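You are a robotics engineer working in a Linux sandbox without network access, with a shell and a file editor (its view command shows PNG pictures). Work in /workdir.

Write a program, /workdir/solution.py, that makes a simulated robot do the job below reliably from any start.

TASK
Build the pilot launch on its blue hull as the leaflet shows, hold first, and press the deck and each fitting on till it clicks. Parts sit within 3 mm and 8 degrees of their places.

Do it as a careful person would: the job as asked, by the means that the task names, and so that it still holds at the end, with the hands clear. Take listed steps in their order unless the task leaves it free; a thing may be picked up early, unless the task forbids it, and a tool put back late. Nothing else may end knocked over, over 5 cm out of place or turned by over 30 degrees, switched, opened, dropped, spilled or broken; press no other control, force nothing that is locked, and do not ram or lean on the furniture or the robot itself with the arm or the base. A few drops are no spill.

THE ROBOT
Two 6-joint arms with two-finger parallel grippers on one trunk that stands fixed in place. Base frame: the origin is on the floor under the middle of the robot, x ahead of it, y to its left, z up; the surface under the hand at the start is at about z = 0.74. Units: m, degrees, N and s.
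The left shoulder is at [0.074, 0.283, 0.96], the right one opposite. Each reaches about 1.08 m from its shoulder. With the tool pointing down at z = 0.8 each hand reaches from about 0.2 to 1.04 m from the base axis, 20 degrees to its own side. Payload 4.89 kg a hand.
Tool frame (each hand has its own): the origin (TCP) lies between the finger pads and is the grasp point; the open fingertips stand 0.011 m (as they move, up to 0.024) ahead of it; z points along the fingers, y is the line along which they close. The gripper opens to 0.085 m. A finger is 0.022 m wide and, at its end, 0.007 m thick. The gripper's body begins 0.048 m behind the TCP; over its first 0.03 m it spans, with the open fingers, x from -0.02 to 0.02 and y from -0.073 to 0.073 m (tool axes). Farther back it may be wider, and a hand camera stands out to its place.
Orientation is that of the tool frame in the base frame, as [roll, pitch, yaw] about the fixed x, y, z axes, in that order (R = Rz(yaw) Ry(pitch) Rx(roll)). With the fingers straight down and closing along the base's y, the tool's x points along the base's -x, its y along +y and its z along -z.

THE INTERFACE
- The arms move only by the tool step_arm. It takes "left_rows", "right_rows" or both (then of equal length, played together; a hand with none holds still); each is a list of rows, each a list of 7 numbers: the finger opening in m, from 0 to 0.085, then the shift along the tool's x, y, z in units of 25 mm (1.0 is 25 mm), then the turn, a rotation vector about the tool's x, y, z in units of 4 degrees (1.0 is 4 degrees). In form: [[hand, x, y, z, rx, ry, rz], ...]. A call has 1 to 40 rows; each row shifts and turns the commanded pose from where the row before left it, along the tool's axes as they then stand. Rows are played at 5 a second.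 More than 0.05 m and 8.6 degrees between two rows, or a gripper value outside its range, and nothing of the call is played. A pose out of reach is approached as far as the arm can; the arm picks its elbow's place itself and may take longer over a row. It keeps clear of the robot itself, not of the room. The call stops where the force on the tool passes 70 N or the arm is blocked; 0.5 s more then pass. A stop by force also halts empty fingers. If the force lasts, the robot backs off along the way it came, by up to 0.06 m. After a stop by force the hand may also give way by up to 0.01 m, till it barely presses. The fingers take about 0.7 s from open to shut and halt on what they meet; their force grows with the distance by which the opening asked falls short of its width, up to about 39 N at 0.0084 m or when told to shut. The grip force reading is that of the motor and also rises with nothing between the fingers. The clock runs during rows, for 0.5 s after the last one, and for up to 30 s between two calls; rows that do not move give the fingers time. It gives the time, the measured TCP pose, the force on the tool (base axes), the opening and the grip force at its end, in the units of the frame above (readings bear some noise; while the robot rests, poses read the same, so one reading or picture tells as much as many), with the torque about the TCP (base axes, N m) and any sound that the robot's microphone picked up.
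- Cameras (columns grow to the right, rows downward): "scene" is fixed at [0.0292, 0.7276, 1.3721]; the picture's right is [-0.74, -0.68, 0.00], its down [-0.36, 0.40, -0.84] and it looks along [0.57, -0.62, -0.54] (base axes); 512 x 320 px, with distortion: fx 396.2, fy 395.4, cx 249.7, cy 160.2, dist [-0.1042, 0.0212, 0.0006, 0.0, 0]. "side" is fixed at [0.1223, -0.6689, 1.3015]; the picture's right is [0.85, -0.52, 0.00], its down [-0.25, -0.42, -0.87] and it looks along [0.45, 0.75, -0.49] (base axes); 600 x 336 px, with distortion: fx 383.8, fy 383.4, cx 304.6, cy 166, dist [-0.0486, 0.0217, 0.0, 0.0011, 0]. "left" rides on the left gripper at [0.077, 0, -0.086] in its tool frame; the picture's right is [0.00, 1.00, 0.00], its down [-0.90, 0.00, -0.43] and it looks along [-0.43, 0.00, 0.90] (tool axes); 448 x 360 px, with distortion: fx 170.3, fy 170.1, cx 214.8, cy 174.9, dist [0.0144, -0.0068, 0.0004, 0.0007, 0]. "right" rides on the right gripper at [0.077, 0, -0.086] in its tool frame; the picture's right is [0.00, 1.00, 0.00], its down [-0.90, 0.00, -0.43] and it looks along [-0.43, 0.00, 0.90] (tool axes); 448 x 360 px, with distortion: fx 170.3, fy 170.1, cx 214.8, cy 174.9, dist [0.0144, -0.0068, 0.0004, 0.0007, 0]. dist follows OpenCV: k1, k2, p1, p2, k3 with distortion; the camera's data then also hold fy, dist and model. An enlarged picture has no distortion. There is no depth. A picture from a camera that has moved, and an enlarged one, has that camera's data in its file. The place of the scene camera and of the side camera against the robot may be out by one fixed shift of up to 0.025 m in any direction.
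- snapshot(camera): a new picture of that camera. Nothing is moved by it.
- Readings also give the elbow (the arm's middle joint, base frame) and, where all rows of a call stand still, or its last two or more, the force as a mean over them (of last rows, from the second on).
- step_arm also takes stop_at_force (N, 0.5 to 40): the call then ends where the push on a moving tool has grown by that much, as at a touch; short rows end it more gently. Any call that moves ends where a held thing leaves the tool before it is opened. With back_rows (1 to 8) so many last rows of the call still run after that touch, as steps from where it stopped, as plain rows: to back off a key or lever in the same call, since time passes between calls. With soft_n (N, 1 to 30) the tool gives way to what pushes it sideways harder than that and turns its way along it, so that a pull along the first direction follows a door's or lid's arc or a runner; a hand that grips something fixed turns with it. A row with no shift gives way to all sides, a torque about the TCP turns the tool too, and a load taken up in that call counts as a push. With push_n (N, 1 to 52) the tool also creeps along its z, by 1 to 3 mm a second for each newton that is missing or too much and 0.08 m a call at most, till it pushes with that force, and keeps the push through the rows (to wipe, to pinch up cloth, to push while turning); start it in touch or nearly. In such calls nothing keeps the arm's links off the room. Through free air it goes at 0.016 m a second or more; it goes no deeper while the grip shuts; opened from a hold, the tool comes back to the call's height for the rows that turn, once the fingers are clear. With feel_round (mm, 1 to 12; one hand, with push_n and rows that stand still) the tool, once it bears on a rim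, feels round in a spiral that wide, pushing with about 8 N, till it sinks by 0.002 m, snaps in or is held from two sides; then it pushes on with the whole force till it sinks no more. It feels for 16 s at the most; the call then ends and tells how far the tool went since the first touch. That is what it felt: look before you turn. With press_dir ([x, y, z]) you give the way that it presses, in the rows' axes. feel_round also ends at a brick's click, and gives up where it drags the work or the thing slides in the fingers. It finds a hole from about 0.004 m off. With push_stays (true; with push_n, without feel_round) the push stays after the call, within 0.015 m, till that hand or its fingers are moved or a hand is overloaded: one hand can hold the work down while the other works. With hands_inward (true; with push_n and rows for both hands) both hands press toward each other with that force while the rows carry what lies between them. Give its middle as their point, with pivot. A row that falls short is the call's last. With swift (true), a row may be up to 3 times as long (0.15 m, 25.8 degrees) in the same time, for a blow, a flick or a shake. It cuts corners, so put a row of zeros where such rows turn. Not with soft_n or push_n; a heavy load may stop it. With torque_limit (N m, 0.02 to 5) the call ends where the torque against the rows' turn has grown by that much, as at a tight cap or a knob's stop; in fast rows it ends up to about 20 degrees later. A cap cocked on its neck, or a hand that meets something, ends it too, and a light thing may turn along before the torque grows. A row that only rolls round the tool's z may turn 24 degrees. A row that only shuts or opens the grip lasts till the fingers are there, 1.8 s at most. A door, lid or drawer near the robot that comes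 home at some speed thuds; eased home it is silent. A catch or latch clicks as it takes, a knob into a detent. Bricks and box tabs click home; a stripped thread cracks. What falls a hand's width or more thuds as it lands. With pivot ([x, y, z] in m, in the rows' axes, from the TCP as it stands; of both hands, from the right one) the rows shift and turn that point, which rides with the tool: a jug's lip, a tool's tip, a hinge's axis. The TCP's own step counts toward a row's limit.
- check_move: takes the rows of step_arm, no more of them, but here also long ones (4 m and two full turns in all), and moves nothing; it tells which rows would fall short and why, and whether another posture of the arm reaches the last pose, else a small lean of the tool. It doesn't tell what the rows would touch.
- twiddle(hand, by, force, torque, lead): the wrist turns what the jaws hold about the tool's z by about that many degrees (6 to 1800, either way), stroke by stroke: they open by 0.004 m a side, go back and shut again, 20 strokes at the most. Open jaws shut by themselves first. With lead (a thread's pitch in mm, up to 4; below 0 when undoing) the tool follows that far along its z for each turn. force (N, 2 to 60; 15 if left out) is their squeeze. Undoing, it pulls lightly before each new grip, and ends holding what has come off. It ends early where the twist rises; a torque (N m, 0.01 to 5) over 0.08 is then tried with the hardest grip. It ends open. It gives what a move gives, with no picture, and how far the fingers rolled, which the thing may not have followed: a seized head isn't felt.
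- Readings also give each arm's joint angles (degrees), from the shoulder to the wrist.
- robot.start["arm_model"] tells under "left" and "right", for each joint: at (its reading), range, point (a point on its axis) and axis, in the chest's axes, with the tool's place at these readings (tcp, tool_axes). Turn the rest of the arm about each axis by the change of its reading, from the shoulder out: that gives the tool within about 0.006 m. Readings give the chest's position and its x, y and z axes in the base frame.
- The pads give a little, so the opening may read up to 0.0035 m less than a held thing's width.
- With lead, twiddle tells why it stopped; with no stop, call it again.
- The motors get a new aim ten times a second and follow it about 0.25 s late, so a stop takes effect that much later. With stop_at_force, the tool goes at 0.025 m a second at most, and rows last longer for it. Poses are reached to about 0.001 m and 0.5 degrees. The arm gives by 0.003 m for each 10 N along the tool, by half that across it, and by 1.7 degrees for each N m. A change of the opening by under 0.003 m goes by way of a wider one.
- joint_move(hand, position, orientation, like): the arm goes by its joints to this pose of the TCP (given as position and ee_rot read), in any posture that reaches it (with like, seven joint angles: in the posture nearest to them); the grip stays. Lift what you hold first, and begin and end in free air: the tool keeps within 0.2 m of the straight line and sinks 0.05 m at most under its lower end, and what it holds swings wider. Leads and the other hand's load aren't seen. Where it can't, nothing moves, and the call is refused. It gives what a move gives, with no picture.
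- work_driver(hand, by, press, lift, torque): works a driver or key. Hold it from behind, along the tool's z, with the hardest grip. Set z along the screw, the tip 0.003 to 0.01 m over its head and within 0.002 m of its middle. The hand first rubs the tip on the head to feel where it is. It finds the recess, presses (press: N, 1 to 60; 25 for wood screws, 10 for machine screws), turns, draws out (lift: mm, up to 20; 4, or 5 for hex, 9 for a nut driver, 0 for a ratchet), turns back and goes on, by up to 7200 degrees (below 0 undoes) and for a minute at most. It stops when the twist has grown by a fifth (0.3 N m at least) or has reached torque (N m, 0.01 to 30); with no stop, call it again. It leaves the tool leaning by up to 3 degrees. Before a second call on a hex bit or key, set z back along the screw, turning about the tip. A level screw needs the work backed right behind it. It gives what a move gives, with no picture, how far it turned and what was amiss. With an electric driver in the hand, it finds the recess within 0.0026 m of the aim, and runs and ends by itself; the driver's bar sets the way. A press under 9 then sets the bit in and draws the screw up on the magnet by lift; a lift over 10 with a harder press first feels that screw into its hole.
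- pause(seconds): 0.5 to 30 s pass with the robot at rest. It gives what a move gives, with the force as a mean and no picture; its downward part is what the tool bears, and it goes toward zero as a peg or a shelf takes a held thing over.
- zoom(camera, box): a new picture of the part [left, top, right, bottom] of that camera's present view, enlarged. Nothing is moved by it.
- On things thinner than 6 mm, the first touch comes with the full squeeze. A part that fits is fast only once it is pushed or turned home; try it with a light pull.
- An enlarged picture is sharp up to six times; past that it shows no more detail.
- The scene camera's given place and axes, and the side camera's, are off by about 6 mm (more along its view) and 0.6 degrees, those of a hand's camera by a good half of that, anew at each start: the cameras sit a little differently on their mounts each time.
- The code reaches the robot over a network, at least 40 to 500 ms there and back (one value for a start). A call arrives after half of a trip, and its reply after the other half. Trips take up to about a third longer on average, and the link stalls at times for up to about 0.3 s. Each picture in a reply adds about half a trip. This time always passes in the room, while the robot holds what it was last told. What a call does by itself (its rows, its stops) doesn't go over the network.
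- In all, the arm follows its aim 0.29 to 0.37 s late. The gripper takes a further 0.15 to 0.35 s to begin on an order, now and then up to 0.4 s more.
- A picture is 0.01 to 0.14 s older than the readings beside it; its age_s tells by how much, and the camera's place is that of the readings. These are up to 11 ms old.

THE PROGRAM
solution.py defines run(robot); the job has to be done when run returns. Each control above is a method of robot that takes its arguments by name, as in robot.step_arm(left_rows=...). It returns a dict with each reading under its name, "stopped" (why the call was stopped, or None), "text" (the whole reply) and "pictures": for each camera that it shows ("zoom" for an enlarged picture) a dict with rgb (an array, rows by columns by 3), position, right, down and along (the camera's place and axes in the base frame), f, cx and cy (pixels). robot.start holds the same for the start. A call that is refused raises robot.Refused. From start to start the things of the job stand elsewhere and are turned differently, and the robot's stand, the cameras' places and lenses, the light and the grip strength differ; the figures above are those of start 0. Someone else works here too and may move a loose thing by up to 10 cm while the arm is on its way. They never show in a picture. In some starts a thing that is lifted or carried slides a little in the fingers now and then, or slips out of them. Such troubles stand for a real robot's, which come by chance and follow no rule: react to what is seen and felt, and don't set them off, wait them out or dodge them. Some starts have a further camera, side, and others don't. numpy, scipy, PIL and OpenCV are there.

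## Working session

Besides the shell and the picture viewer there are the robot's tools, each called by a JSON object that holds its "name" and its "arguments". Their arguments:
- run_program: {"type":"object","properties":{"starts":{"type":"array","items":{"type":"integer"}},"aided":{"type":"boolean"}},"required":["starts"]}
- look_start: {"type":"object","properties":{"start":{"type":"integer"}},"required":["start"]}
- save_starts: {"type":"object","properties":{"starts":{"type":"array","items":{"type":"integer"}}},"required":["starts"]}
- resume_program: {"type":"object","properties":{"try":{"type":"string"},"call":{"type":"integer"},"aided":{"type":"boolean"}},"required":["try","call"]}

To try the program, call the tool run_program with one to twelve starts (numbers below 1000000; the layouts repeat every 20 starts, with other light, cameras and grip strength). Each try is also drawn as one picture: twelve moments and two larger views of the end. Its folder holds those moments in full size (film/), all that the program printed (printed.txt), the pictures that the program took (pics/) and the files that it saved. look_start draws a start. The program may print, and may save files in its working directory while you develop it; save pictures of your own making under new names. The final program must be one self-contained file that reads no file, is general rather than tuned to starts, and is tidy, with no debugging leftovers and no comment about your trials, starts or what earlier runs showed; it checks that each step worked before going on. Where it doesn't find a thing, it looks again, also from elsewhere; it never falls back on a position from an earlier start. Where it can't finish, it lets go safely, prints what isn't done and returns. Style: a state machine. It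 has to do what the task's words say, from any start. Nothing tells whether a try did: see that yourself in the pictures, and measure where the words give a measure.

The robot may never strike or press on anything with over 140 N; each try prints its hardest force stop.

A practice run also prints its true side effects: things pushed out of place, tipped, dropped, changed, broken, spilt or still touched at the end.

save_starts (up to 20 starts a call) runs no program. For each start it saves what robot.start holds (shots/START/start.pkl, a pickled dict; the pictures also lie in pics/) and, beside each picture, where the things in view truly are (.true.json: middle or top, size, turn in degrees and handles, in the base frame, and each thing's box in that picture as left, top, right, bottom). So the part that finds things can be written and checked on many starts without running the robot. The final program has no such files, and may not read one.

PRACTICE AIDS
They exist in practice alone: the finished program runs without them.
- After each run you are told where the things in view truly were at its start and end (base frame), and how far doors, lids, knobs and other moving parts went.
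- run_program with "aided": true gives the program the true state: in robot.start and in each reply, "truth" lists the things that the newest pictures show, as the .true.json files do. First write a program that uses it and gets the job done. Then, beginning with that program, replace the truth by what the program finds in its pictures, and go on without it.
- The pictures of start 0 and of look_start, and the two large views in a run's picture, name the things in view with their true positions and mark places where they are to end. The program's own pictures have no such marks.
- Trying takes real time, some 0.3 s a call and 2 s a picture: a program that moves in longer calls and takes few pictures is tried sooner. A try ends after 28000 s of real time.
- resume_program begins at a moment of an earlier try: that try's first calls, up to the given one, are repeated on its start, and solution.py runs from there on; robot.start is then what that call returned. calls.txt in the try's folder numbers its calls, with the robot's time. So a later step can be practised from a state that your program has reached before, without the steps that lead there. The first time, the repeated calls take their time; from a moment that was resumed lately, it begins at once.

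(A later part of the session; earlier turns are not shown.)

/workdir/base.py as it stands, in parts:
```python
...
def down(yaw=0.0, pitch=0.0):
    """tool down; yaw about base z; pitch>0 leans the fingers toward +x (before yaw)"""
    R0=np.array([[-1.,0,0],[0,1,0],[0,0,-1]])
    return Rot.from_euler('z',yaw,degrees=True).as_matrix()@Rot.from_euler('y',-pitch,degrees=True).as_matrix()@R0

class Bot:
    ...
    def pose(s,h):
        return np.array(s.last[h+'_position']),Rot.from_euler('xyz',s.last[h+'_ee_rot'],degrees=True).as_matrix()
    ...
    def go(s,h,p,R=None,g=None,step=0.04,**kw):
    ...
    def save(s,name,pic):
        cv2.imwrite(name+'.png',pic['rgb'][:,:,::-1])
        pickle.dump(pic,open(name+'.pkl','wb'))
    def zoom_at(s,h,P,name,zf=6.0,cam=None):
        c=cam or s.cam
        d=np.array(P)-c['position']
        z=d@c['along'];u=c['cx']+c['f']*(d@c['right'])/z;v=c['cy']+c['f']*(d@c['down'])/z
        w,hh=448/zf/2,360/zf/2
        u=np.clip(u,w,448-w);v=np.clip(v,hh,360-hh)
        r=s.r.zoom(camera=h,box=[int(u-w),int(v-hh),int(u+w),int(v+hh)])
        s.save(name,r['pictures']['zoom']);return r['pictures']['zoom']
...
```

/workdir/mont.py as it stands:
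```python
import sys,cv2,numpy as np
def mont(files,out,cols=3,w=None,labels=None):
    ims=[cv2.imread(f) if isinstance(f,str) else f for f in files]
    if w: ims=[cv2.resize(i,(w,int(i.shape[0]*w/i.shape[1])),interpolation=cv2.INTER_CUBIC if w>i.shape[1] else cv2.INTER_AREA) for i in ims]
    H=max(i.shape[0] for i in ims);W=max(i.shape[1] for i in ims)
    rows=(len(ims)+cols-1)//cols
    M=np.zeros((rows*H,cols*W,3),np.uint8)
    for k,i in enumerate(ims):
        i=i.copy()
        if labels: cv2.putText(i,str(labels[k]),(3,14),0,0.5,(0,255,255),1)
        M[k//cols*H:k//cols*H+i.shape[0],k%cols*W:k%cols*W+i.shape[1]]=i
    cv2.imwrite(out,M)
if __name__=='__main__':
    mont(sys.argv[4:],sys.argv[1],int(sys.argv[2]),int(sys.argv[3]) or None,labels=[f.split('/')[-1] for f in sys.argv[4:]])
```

View /workdir/pics/a.png

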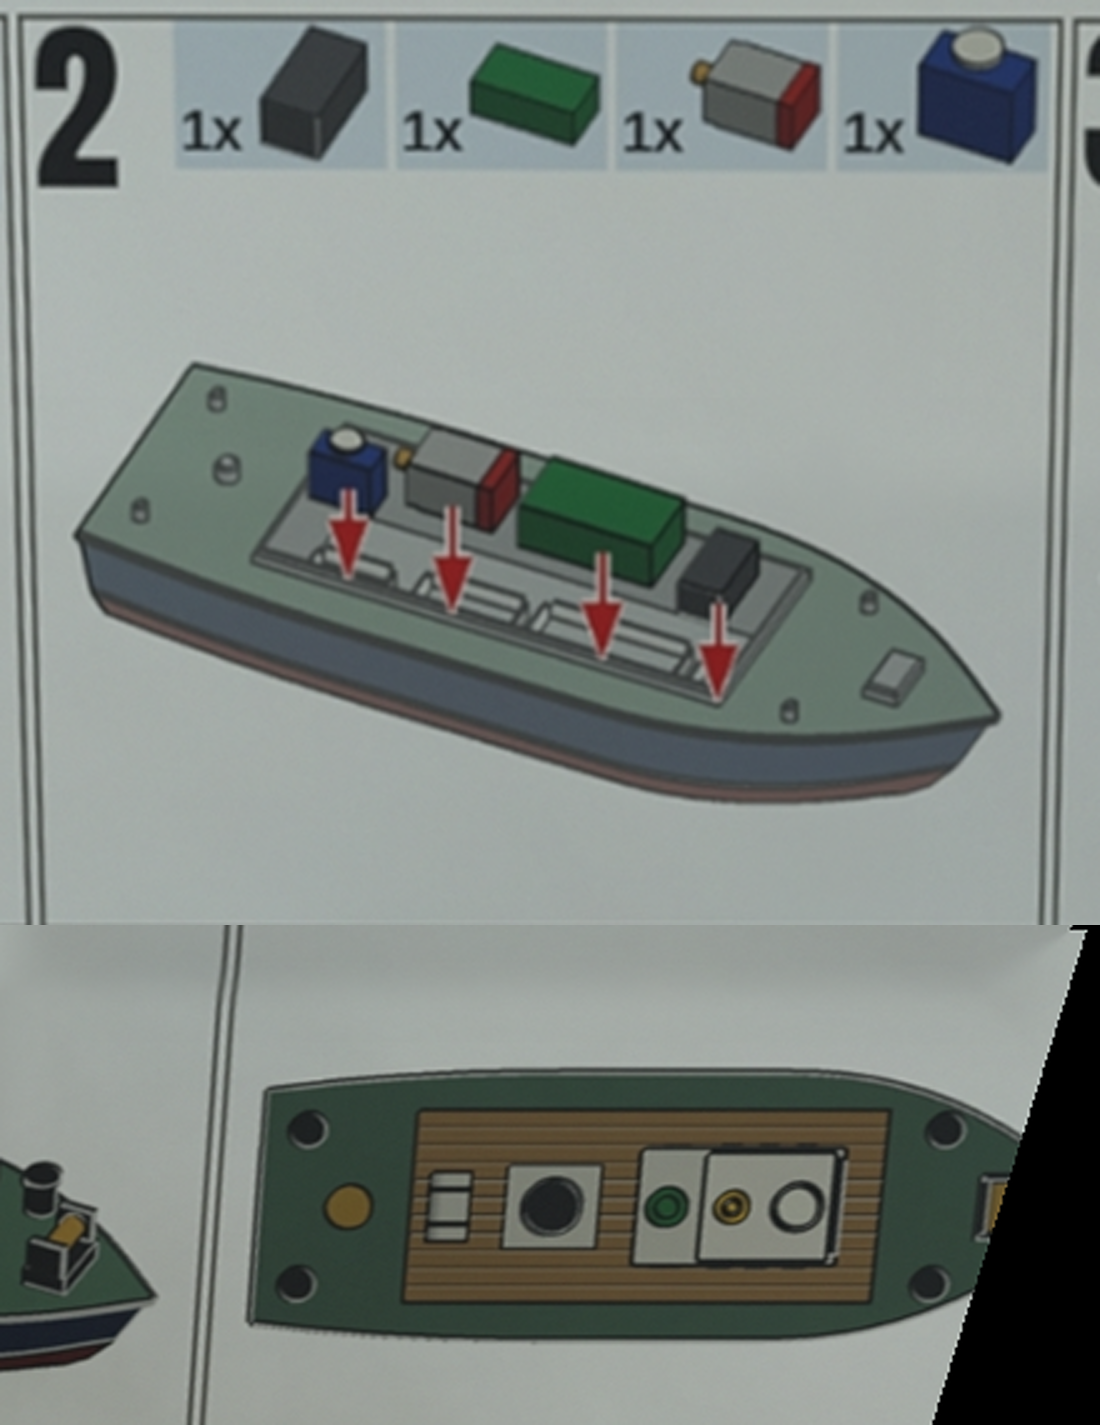

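```bash
cd /workdir; cat >> base.py <<'E'
    def view(s,h,P,dist,tilt,yaw):
        R=down(yaw,tilt-25.5);al=R@np.array([-0.43,0,0.9028])
        p=np.array(P)-al*dist-R@np.array([0.077,0,-0.086])
        for k in range(3):
            s.go(h,p,R,step=0.03)
            p0,R0=s.pose(h)
            e=np.linalg.norm(p0-p),np.linalg.norm(Rot.from_matrix(R0.T@R).as_rotvec(degrees=True))
            if e[0]<0.003 and e[1]<1.5:break
            print('short',h,P,tilt,yaw,e,s.last['stopped'],s.last['text'][:0])
        s.last=s.r.pause(seconds=0.6)
        p0,R0=s.pose(h)
        s.cam=dict(position=p0+R0@np.array([0.077,0,-0.086]),right=R0[:,1],down=R0@np.array([-0.9028,0,-0.43]),along=R0@np.array([-0.43,0,0.9028]),f=170.3,cx=214.8,cy=174.9)
E
cat > body.py <<'E'
def run(robot):
    b=Bot(robot)
    T={t['name']:t['centre'] for t in robot.start['truth']}
    T['x roof']=[0.544,-0.258,0.748];T['x dome']=[0.523,-0.0965,0.75];T['x mast']=[0.745,-0.27,0.76]
    T['deck bollard']=[0.583,0.399,0.75]
    T['x deckA']=[0.455,0.23,0.755];T['x deckB']=[0.459,0.135,0.755];del T['main deck']
    b.go('left',[0.45,0.6,1.05])
    for h in('right','left'):
        if h=='left': b.go('right',[0.5,-0.3,1.05],down()); b.go('right',[0.45,-0.5,1.05],down())
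        for n,P in T.items():
            if (P[1]>0.1)!=(h=='left'):continue
            n=n.split()[-1]
            zf=4.5 if n in('cabin','deckA','deckB') else 6
            for k,(d,t,y) in enumerate([(0.22,0,0),(0.25,50,0),(0.25,50,70),(0.25,50,-70)]):
                b.view(h,P,d,t,y)
                b.zoom_at(h,P,f'{n}_{k}',zf)
            b.view(h,P,0.3,25,0)
E
cat base.py body.py > solution.py
```

```text
(no output)
```

{"name": "run_program", "arguments": {"starts": [0], "aided": true}}

```text
start 0: the program ran to its end; ended at 361 s after 249 calls; force stops 0; side effects: none; picture: runs/005_start0/film.png
truly, at the start (base frame, m): steering servo middle [0.71, 0.348, 0.753], turned 55.0 degrees; launch motor middle [0.505, 0.391, 0.75], turned 17.0 degrees; launch battery middle [0.779, 0.429, 0.75], turned 20.0 degrees; trim weight middle [0.374, 0.089, 0.748], turned -43.0 degrees; main deck middle [0.457, 0.182, 0.758], turned -87.0 degrees; deck bollard middle [0.758, 0.128, 0.75], turned 122.0 degrees; deck bollard middle [0.382, 0.314, 0.75], turned -32.0 degrees; deck bollard middle [0.722, 0.226, 0.75], turned 5.0 degrees; deck bollard middle [0.583, 0.399, 0.75], turned -102.0 degrees; towing post middle [0.818, -0.26, 0.753], turned -165.0 degrees; anchor winch middle [0.386, -0.239, 0.753], turned -45.0 degrees; launch cabin middle [0.486, 0.013, 0.756], turned 116.0 degrees; life raft middle [0.727, 0.051, 0.753], turned -96.0 degrees; mushroom vent middle [0.425, -0.081, 0.75], turned -154.0 degrees; smoke stack middle [0.488, -0.145, 0.757], turned -118.0 degrees; wheelhouse middle [0.75, -0.17, 0.756], turned -105.0 degrees
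truly, at the end (base frame, m): steering servo middle [0.71, 0.348, 0.753], turned 55.0 degrees; launch motor middle [0.505, 0.391, 0.75], turned 17.0 degrees; launch battery middle [0.779, 0.429, 0.75], turned 20.0 degrees; trim weight middle [0.374, 0.089, 0.748], turned -43.0 degrees; main deck middle [0.457, 0.182, 0.758], turned -87.0 degrees; deck bollard middle [0.758, 0.128, 0.75], turned 122.0 degrees; deck bollard middle [0.382, 0.314, 0.75], turned -32.0 degrees; deck bollard middle [0.722, 0.226, 0.75], turned 5.0 degrees; deck bollard middle [0.583, 0.399, 0.75], turned -102.0 degrees; towing post middle [0.818, -0.26, 0.753], turned -165.0 degrees; anchor winch middle [0.386, -0.239, 0.753], turned -45.0 degrees; launch cabin middle [0.486, 0.013, 0.756], turned 116.0 degrees; life raft middle [0.727, 0.051, 0.753], turned -96.0 degrees; mushroom vent middle [0.425, -0.081, 0.75], turned -154.0 degrees; smoke stack middle [0.488, -0.145, 0.757], turned -118.0 degrees; wheelhouse middle [0.75, -0.17, 0.756], turned -105.0 degrees
short right [0.818, -0.26, 0.753] 0 0 (np.float64(0.009011717387851614), np.float64(0.2618753227094283)) None 
short right [0.818, -0.26, 0.753] 0 0 (np.float64(0.00841061117500449), np.float64(0.22360677504513063)) None 
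short right [0.818, -0.26, 0.753] 0 0 (np.float64(0.007164207044445644), np.float64(0.3443296316674204)) None 
short right [0.386, -0.239, 0.753] 50 0 (np.float64(0.01093717297742572), np.float64(4.299999999999998)) None 
short right [0.386, -0.239, 0.753] 50 0 (np.float64(0.010925952675452105), np.float64(4.3999999999999995)) None 
short right [0.386, -0.239, 0.753] 50 0 (np.float64(0.010925952675452105), np.float64(4.3999999999999995)) None 
short right [0.386, -0.239, 0.753] 50 70 (np.float64(0.09161316361641864), np.float64(70.12053594720803)) None 
short right [0.386, -0.239, 0.753] 50 70 (np.float64(0.09161316361641864), np.float64(70.12053594720803)) None 
short right [0.386, -0.239, 0.753] 50 70 (np.float64(0.09169997565722733), np.float64(70.12053594720803)) None 
short right [0.727, 0.051, 0.753] 0 0 (np.float64(0.02663372934058048), np.float64(2.0223725822131904)) None 
short right [0.727, 0.051, 0.753] 0 0 (np.float64(0.025333108241038522), np.float64(2.0223725822131904)) None 
short right [0.727, 0.051, 0.753] 0 0 (np.float64(0.024809396483427216), np.float64(2.0223725822131904)) None
```

```bash
cd /workdir; cd runs/005_start0; m(){ o=$1; shift; L=""; for n in "$@"; do L="$L ${n}_0.png ${n}_1.png ${n}_2.png ${n}_3.png"; done; python3 ../../mont.py ../../pics/$o.png 4 0 $L; }; m a servo motor battery weight; m b bollard post winch raft; m c vent stack dome mast; m d cabin wheelhouse roof deckA deckB
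```

```text
(no output)
```

View /workdir/pics/a.png

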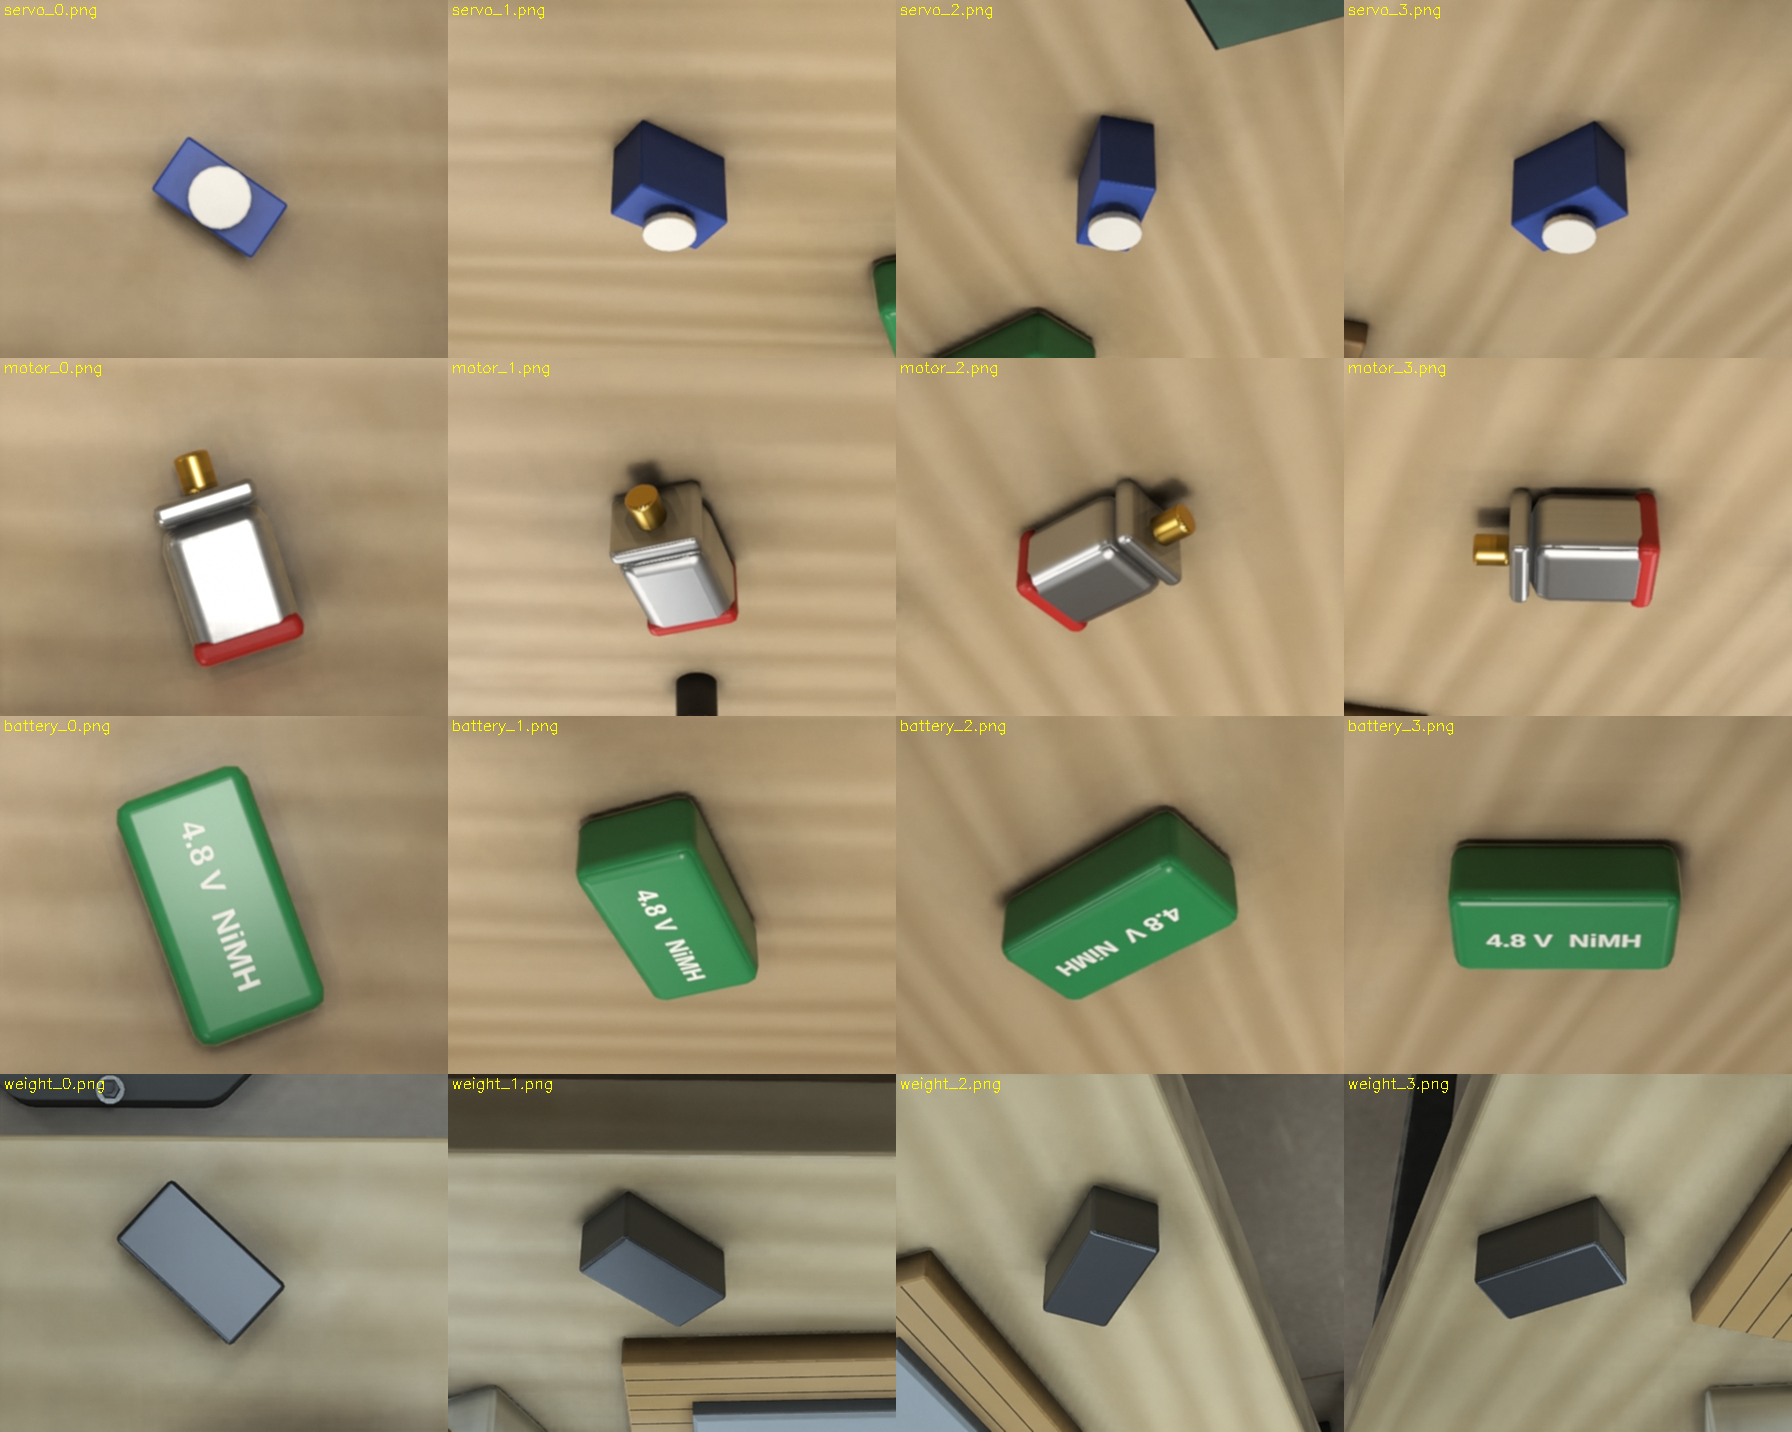

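View /workdir/pics/b.png

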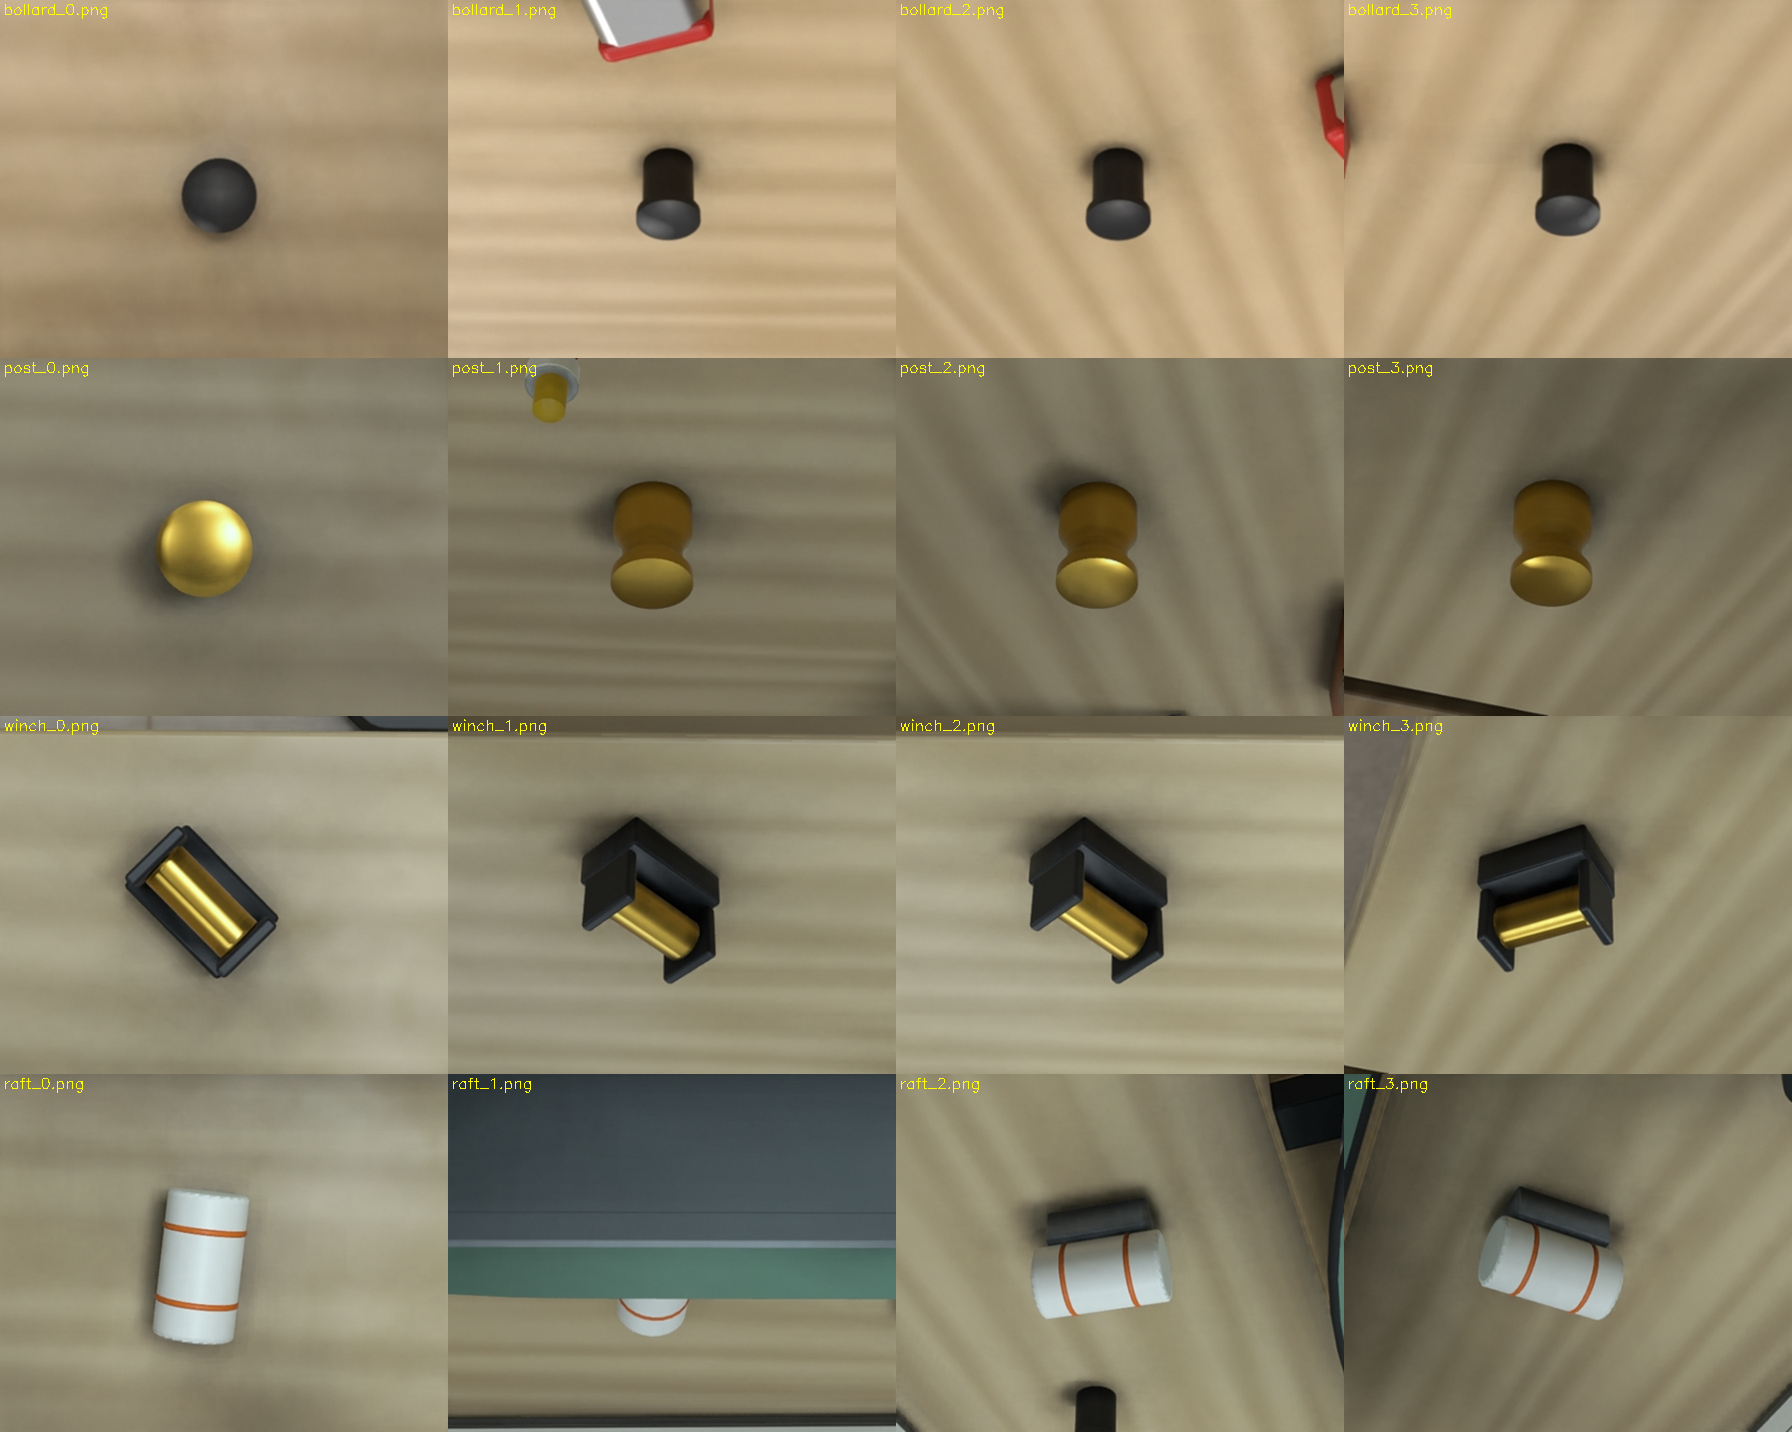

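View /workdir/pics/c.png

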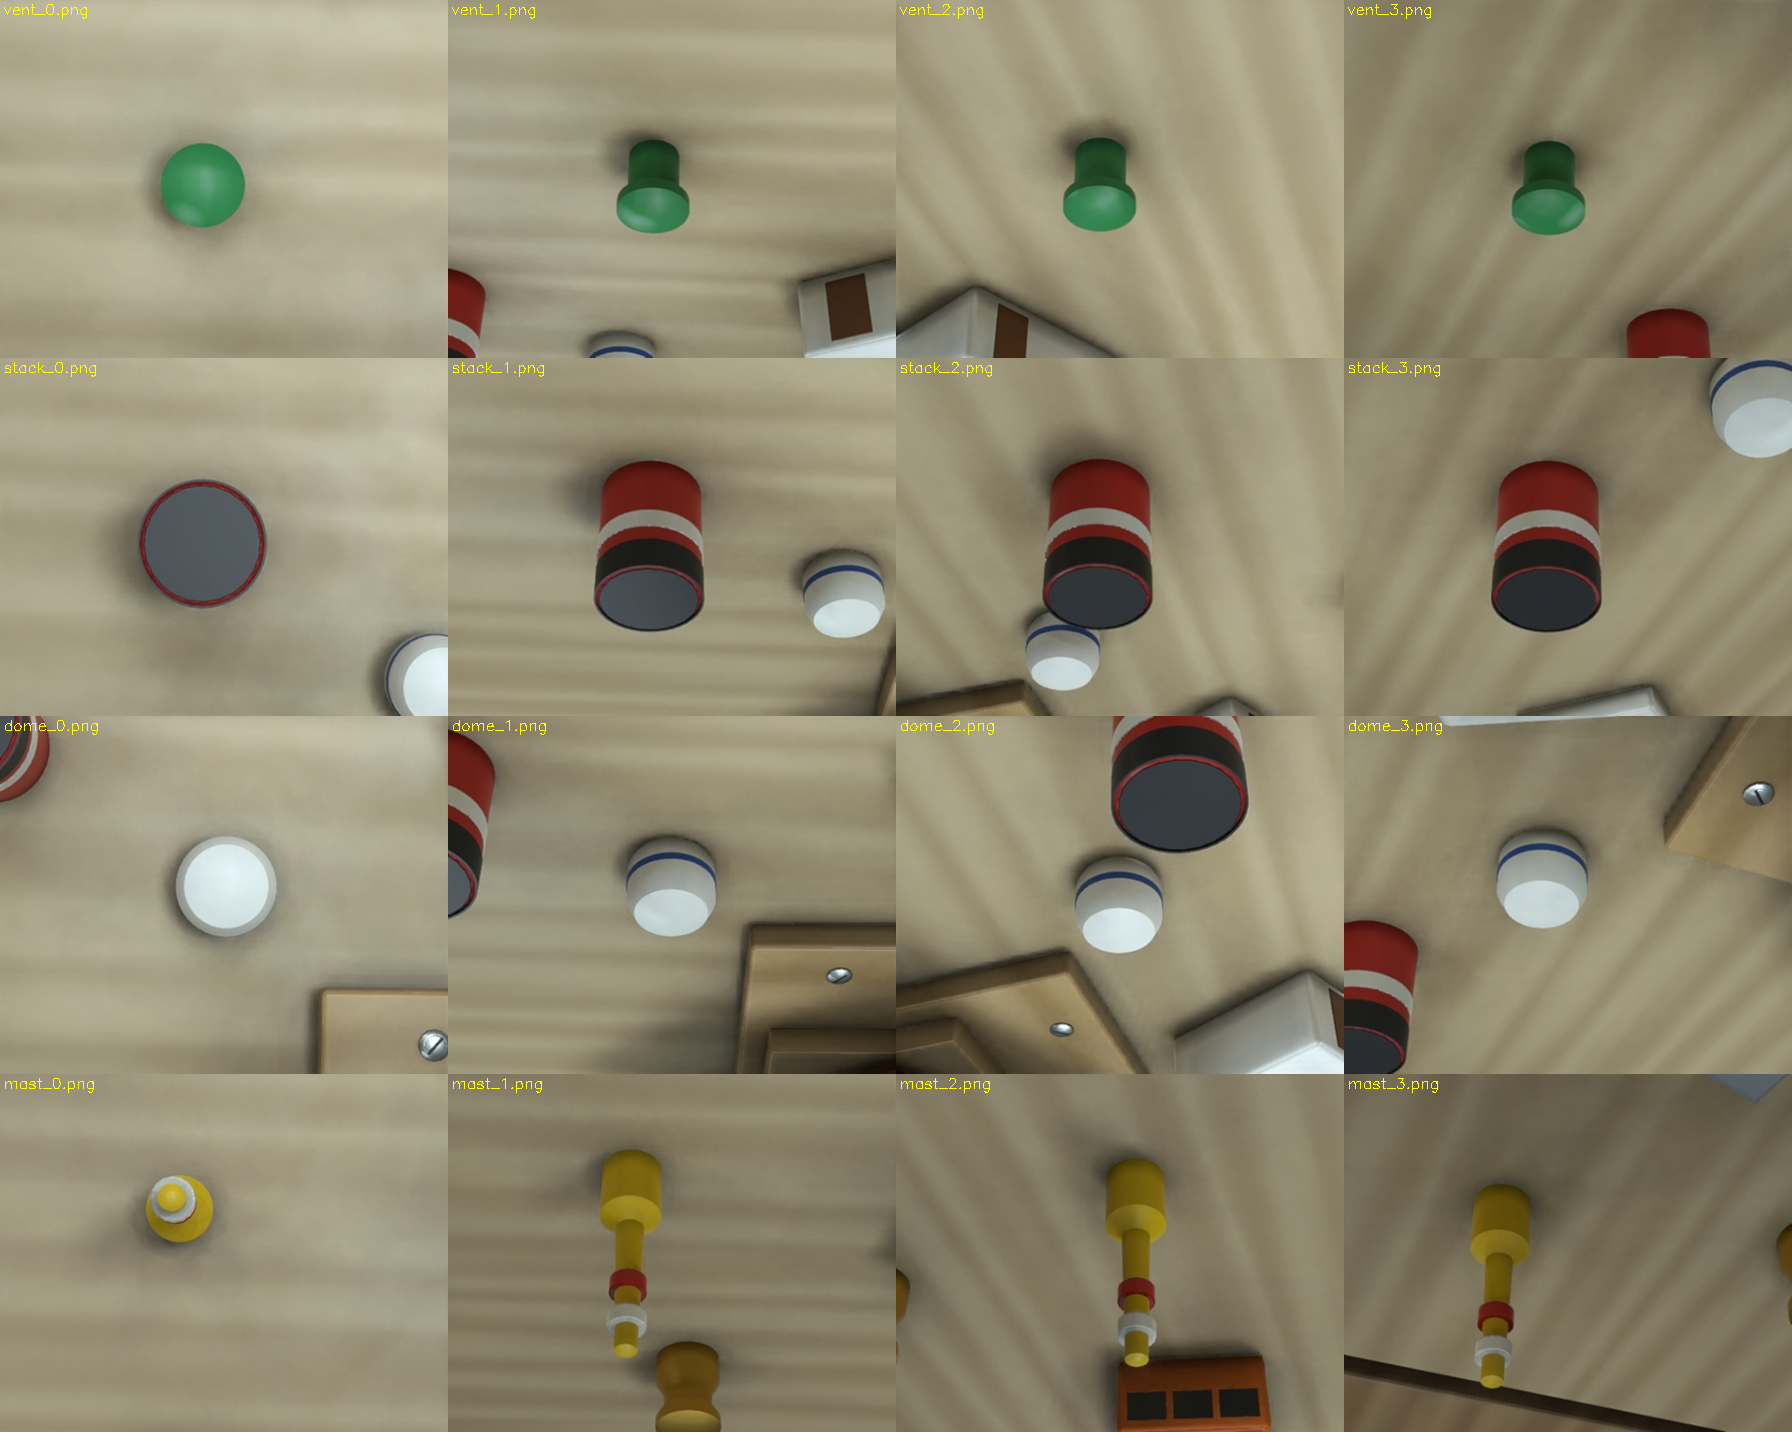

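View /workdir/pics/d.png

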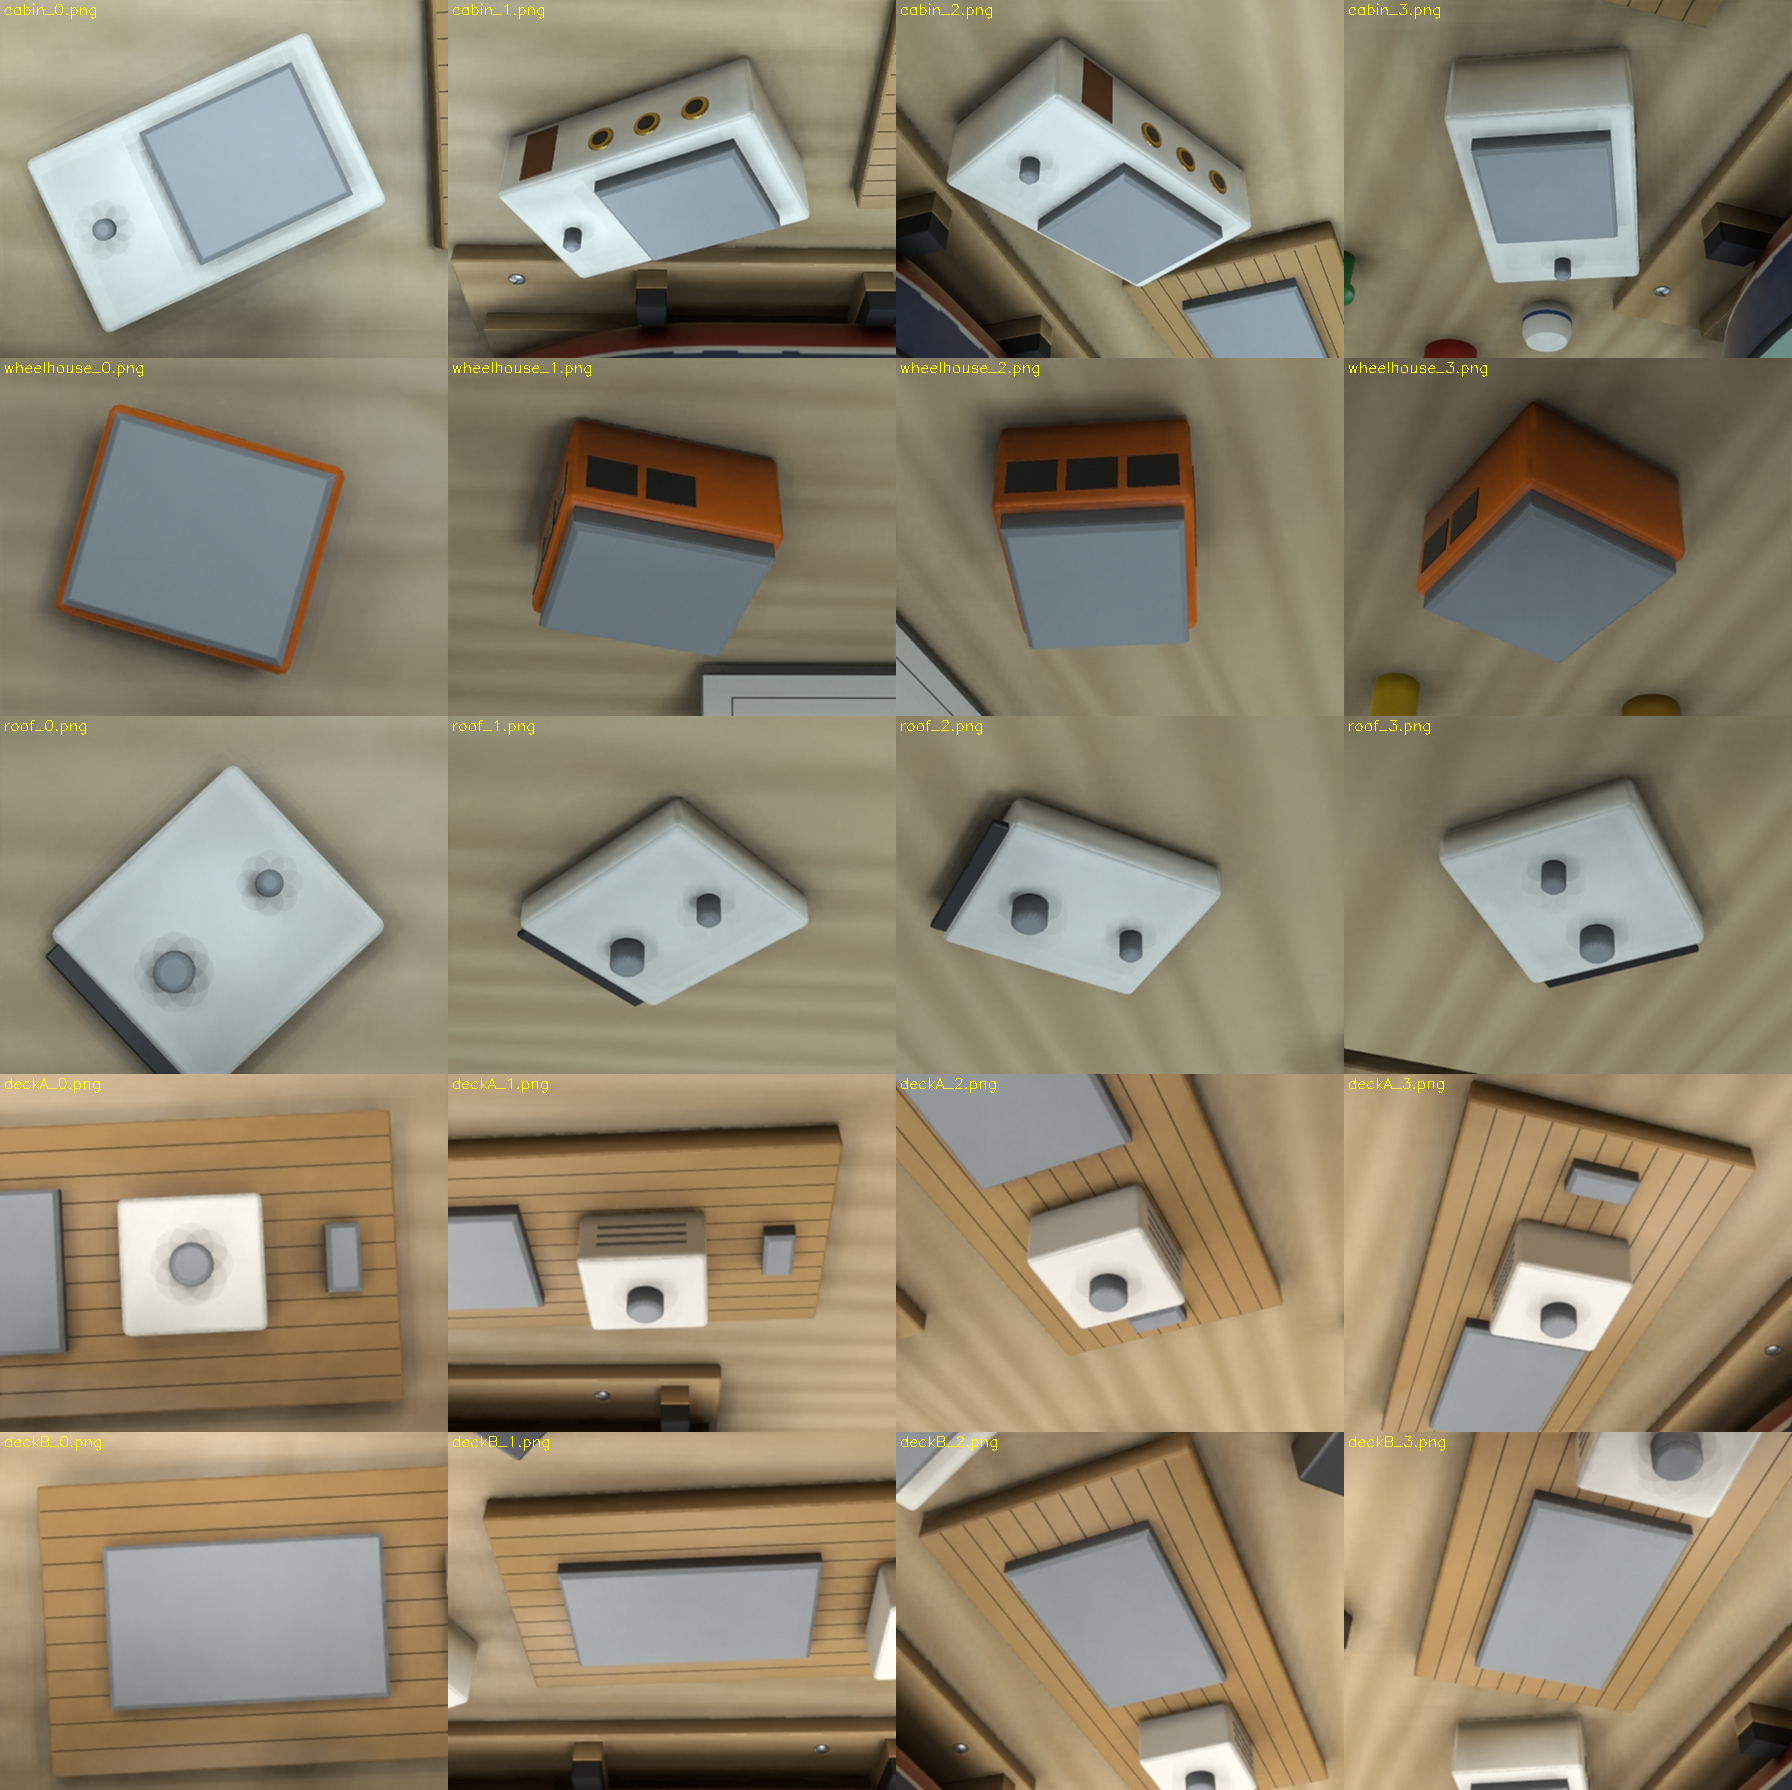

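```bash
cd /workdir; cat > body.py <<'E'
def run(robot):
    b=Bot(robot)
    np.set_printoptions(precision=4,suppress=True)
    def st(h,tag=''):
        r=b.last;print(tag,r['time_s'],r[h+'_position'],r[h+'_ee_rot'],r[h+'_contact_force'],r[h+'_finger_gap'],r[h+'_grasp_force'],r['stopped'])
    h='right'
    b.go('left',[0.45,0.6,1.05])
    b.go(h,[0.62,-0.2,0.86],down());st(h,'go .62 -.2 .86')
    b.last=robot.pause(seconds=1);st(h,'pause')
    for k in range(2):
        b.last=robot.step_arm(right_rows=[[0.085,0,0,0,0,0,0]]);st(h,'zero')
    for k in range(4):
        b.last=robot.step_arm(right_rows=[[0.085,0,0.02,0,0,0,0]]);st(h,'+.5y')
    for k in range(4):
        b.last=robot.step_arm(right_rows=[[0.085,0,-0.02,0,0,0,0]]);st(h,'-.5y')
    for k in range(3):
        b.go(h,[0.62,-0.2,0.86],down());st(h,'again')
    for g in(0.085,0.06,0.04,0.02,0.0):
        b.go(h,[0.63,-0.22,0.775],down(),g=g);st(h,'above')
        b.last=robot.step_arm(right_rows=[[g,0,0,0.04,0,0,0]]*30,stop_at_force=3);st(h,'touch %g'%g)
        if g==0:
            print(b.last['text'])
            for k in range(4):
                b.last=robot.step_arm(right_rows=[[g,0,0,0.04,0,0,0],[g,0,0,0,0,0,0],[g,0,0,0,0,0,0]]);st(h,'+1z')
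            b.last=robot.step_arm(right_rows=[[g,0,0,0,0,0,0]]*8,push_n=20);st(h,'push');print(b.last['text'])
        b.go(h,[0.63,-0.22,0.79],down())
    b.go(h,[0.6,-0.2,1.0],down(),g=0.085)
    H=np.array([0.61,0.085,0.80])
    k=0
    for h in('right','left'):
        if h=='left': b.go('right',[0.45,-0.5,1.05],down())
        b.go(h,[0.6,0.085,1.0],down())
        for dy,d,t,y in [(0.12,0.2,25,0),(0.03,0.2,15,0),(-0.05,0.2,15,0),(-0.14,0.2,25,0),(-0.13,0.2,35,80),(-0.04,0.2,30,80),(0.11,0.2,35,80),(0.11,0.2,35,-80),(0.03,0.2,30,-80),(-0.13,0.2,35,-80),(0,0.34,25,0)]:
            P=H+[0,dy,0]
            b.view(h,P,d,t,y);b.zoom_at(h,P,f'H{k:02d}',3.5 if d<0.3 else 2.2)
            pickle.dump(b.last,open(f'H{k:02d}.rd','wb'));k+=1
    # look at the right gripper with the left camera
    b.go('left',[0.55,0.4,1.05],down())
    b.go('right',[0.6,-0.15,1.0],down(90))
    P=[0.6,-0.15,1.06]
    b.view('left',P,0.45,85,-90)
    for i,(y,g) in enumerate([(90,0.085),(90,0.05),(90,0.025),(0,0.025)]):
        b.go('right',[0.6,-0.15,1.0],down(y),g=g);b.last=robot.pause(seconds=1)
        b.zoom_at('left',P,f'G{i}',3.2);pickle.dump(b.last,open(f'G{i}.rd','wb'))
        r=robot.zoom(camera='right',box=[135,150,295,280]);b.save(f'F{i}',r['pictures']['zoom'])
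E
cat base.py body.py > solution.py
```

```text
(no output)
```

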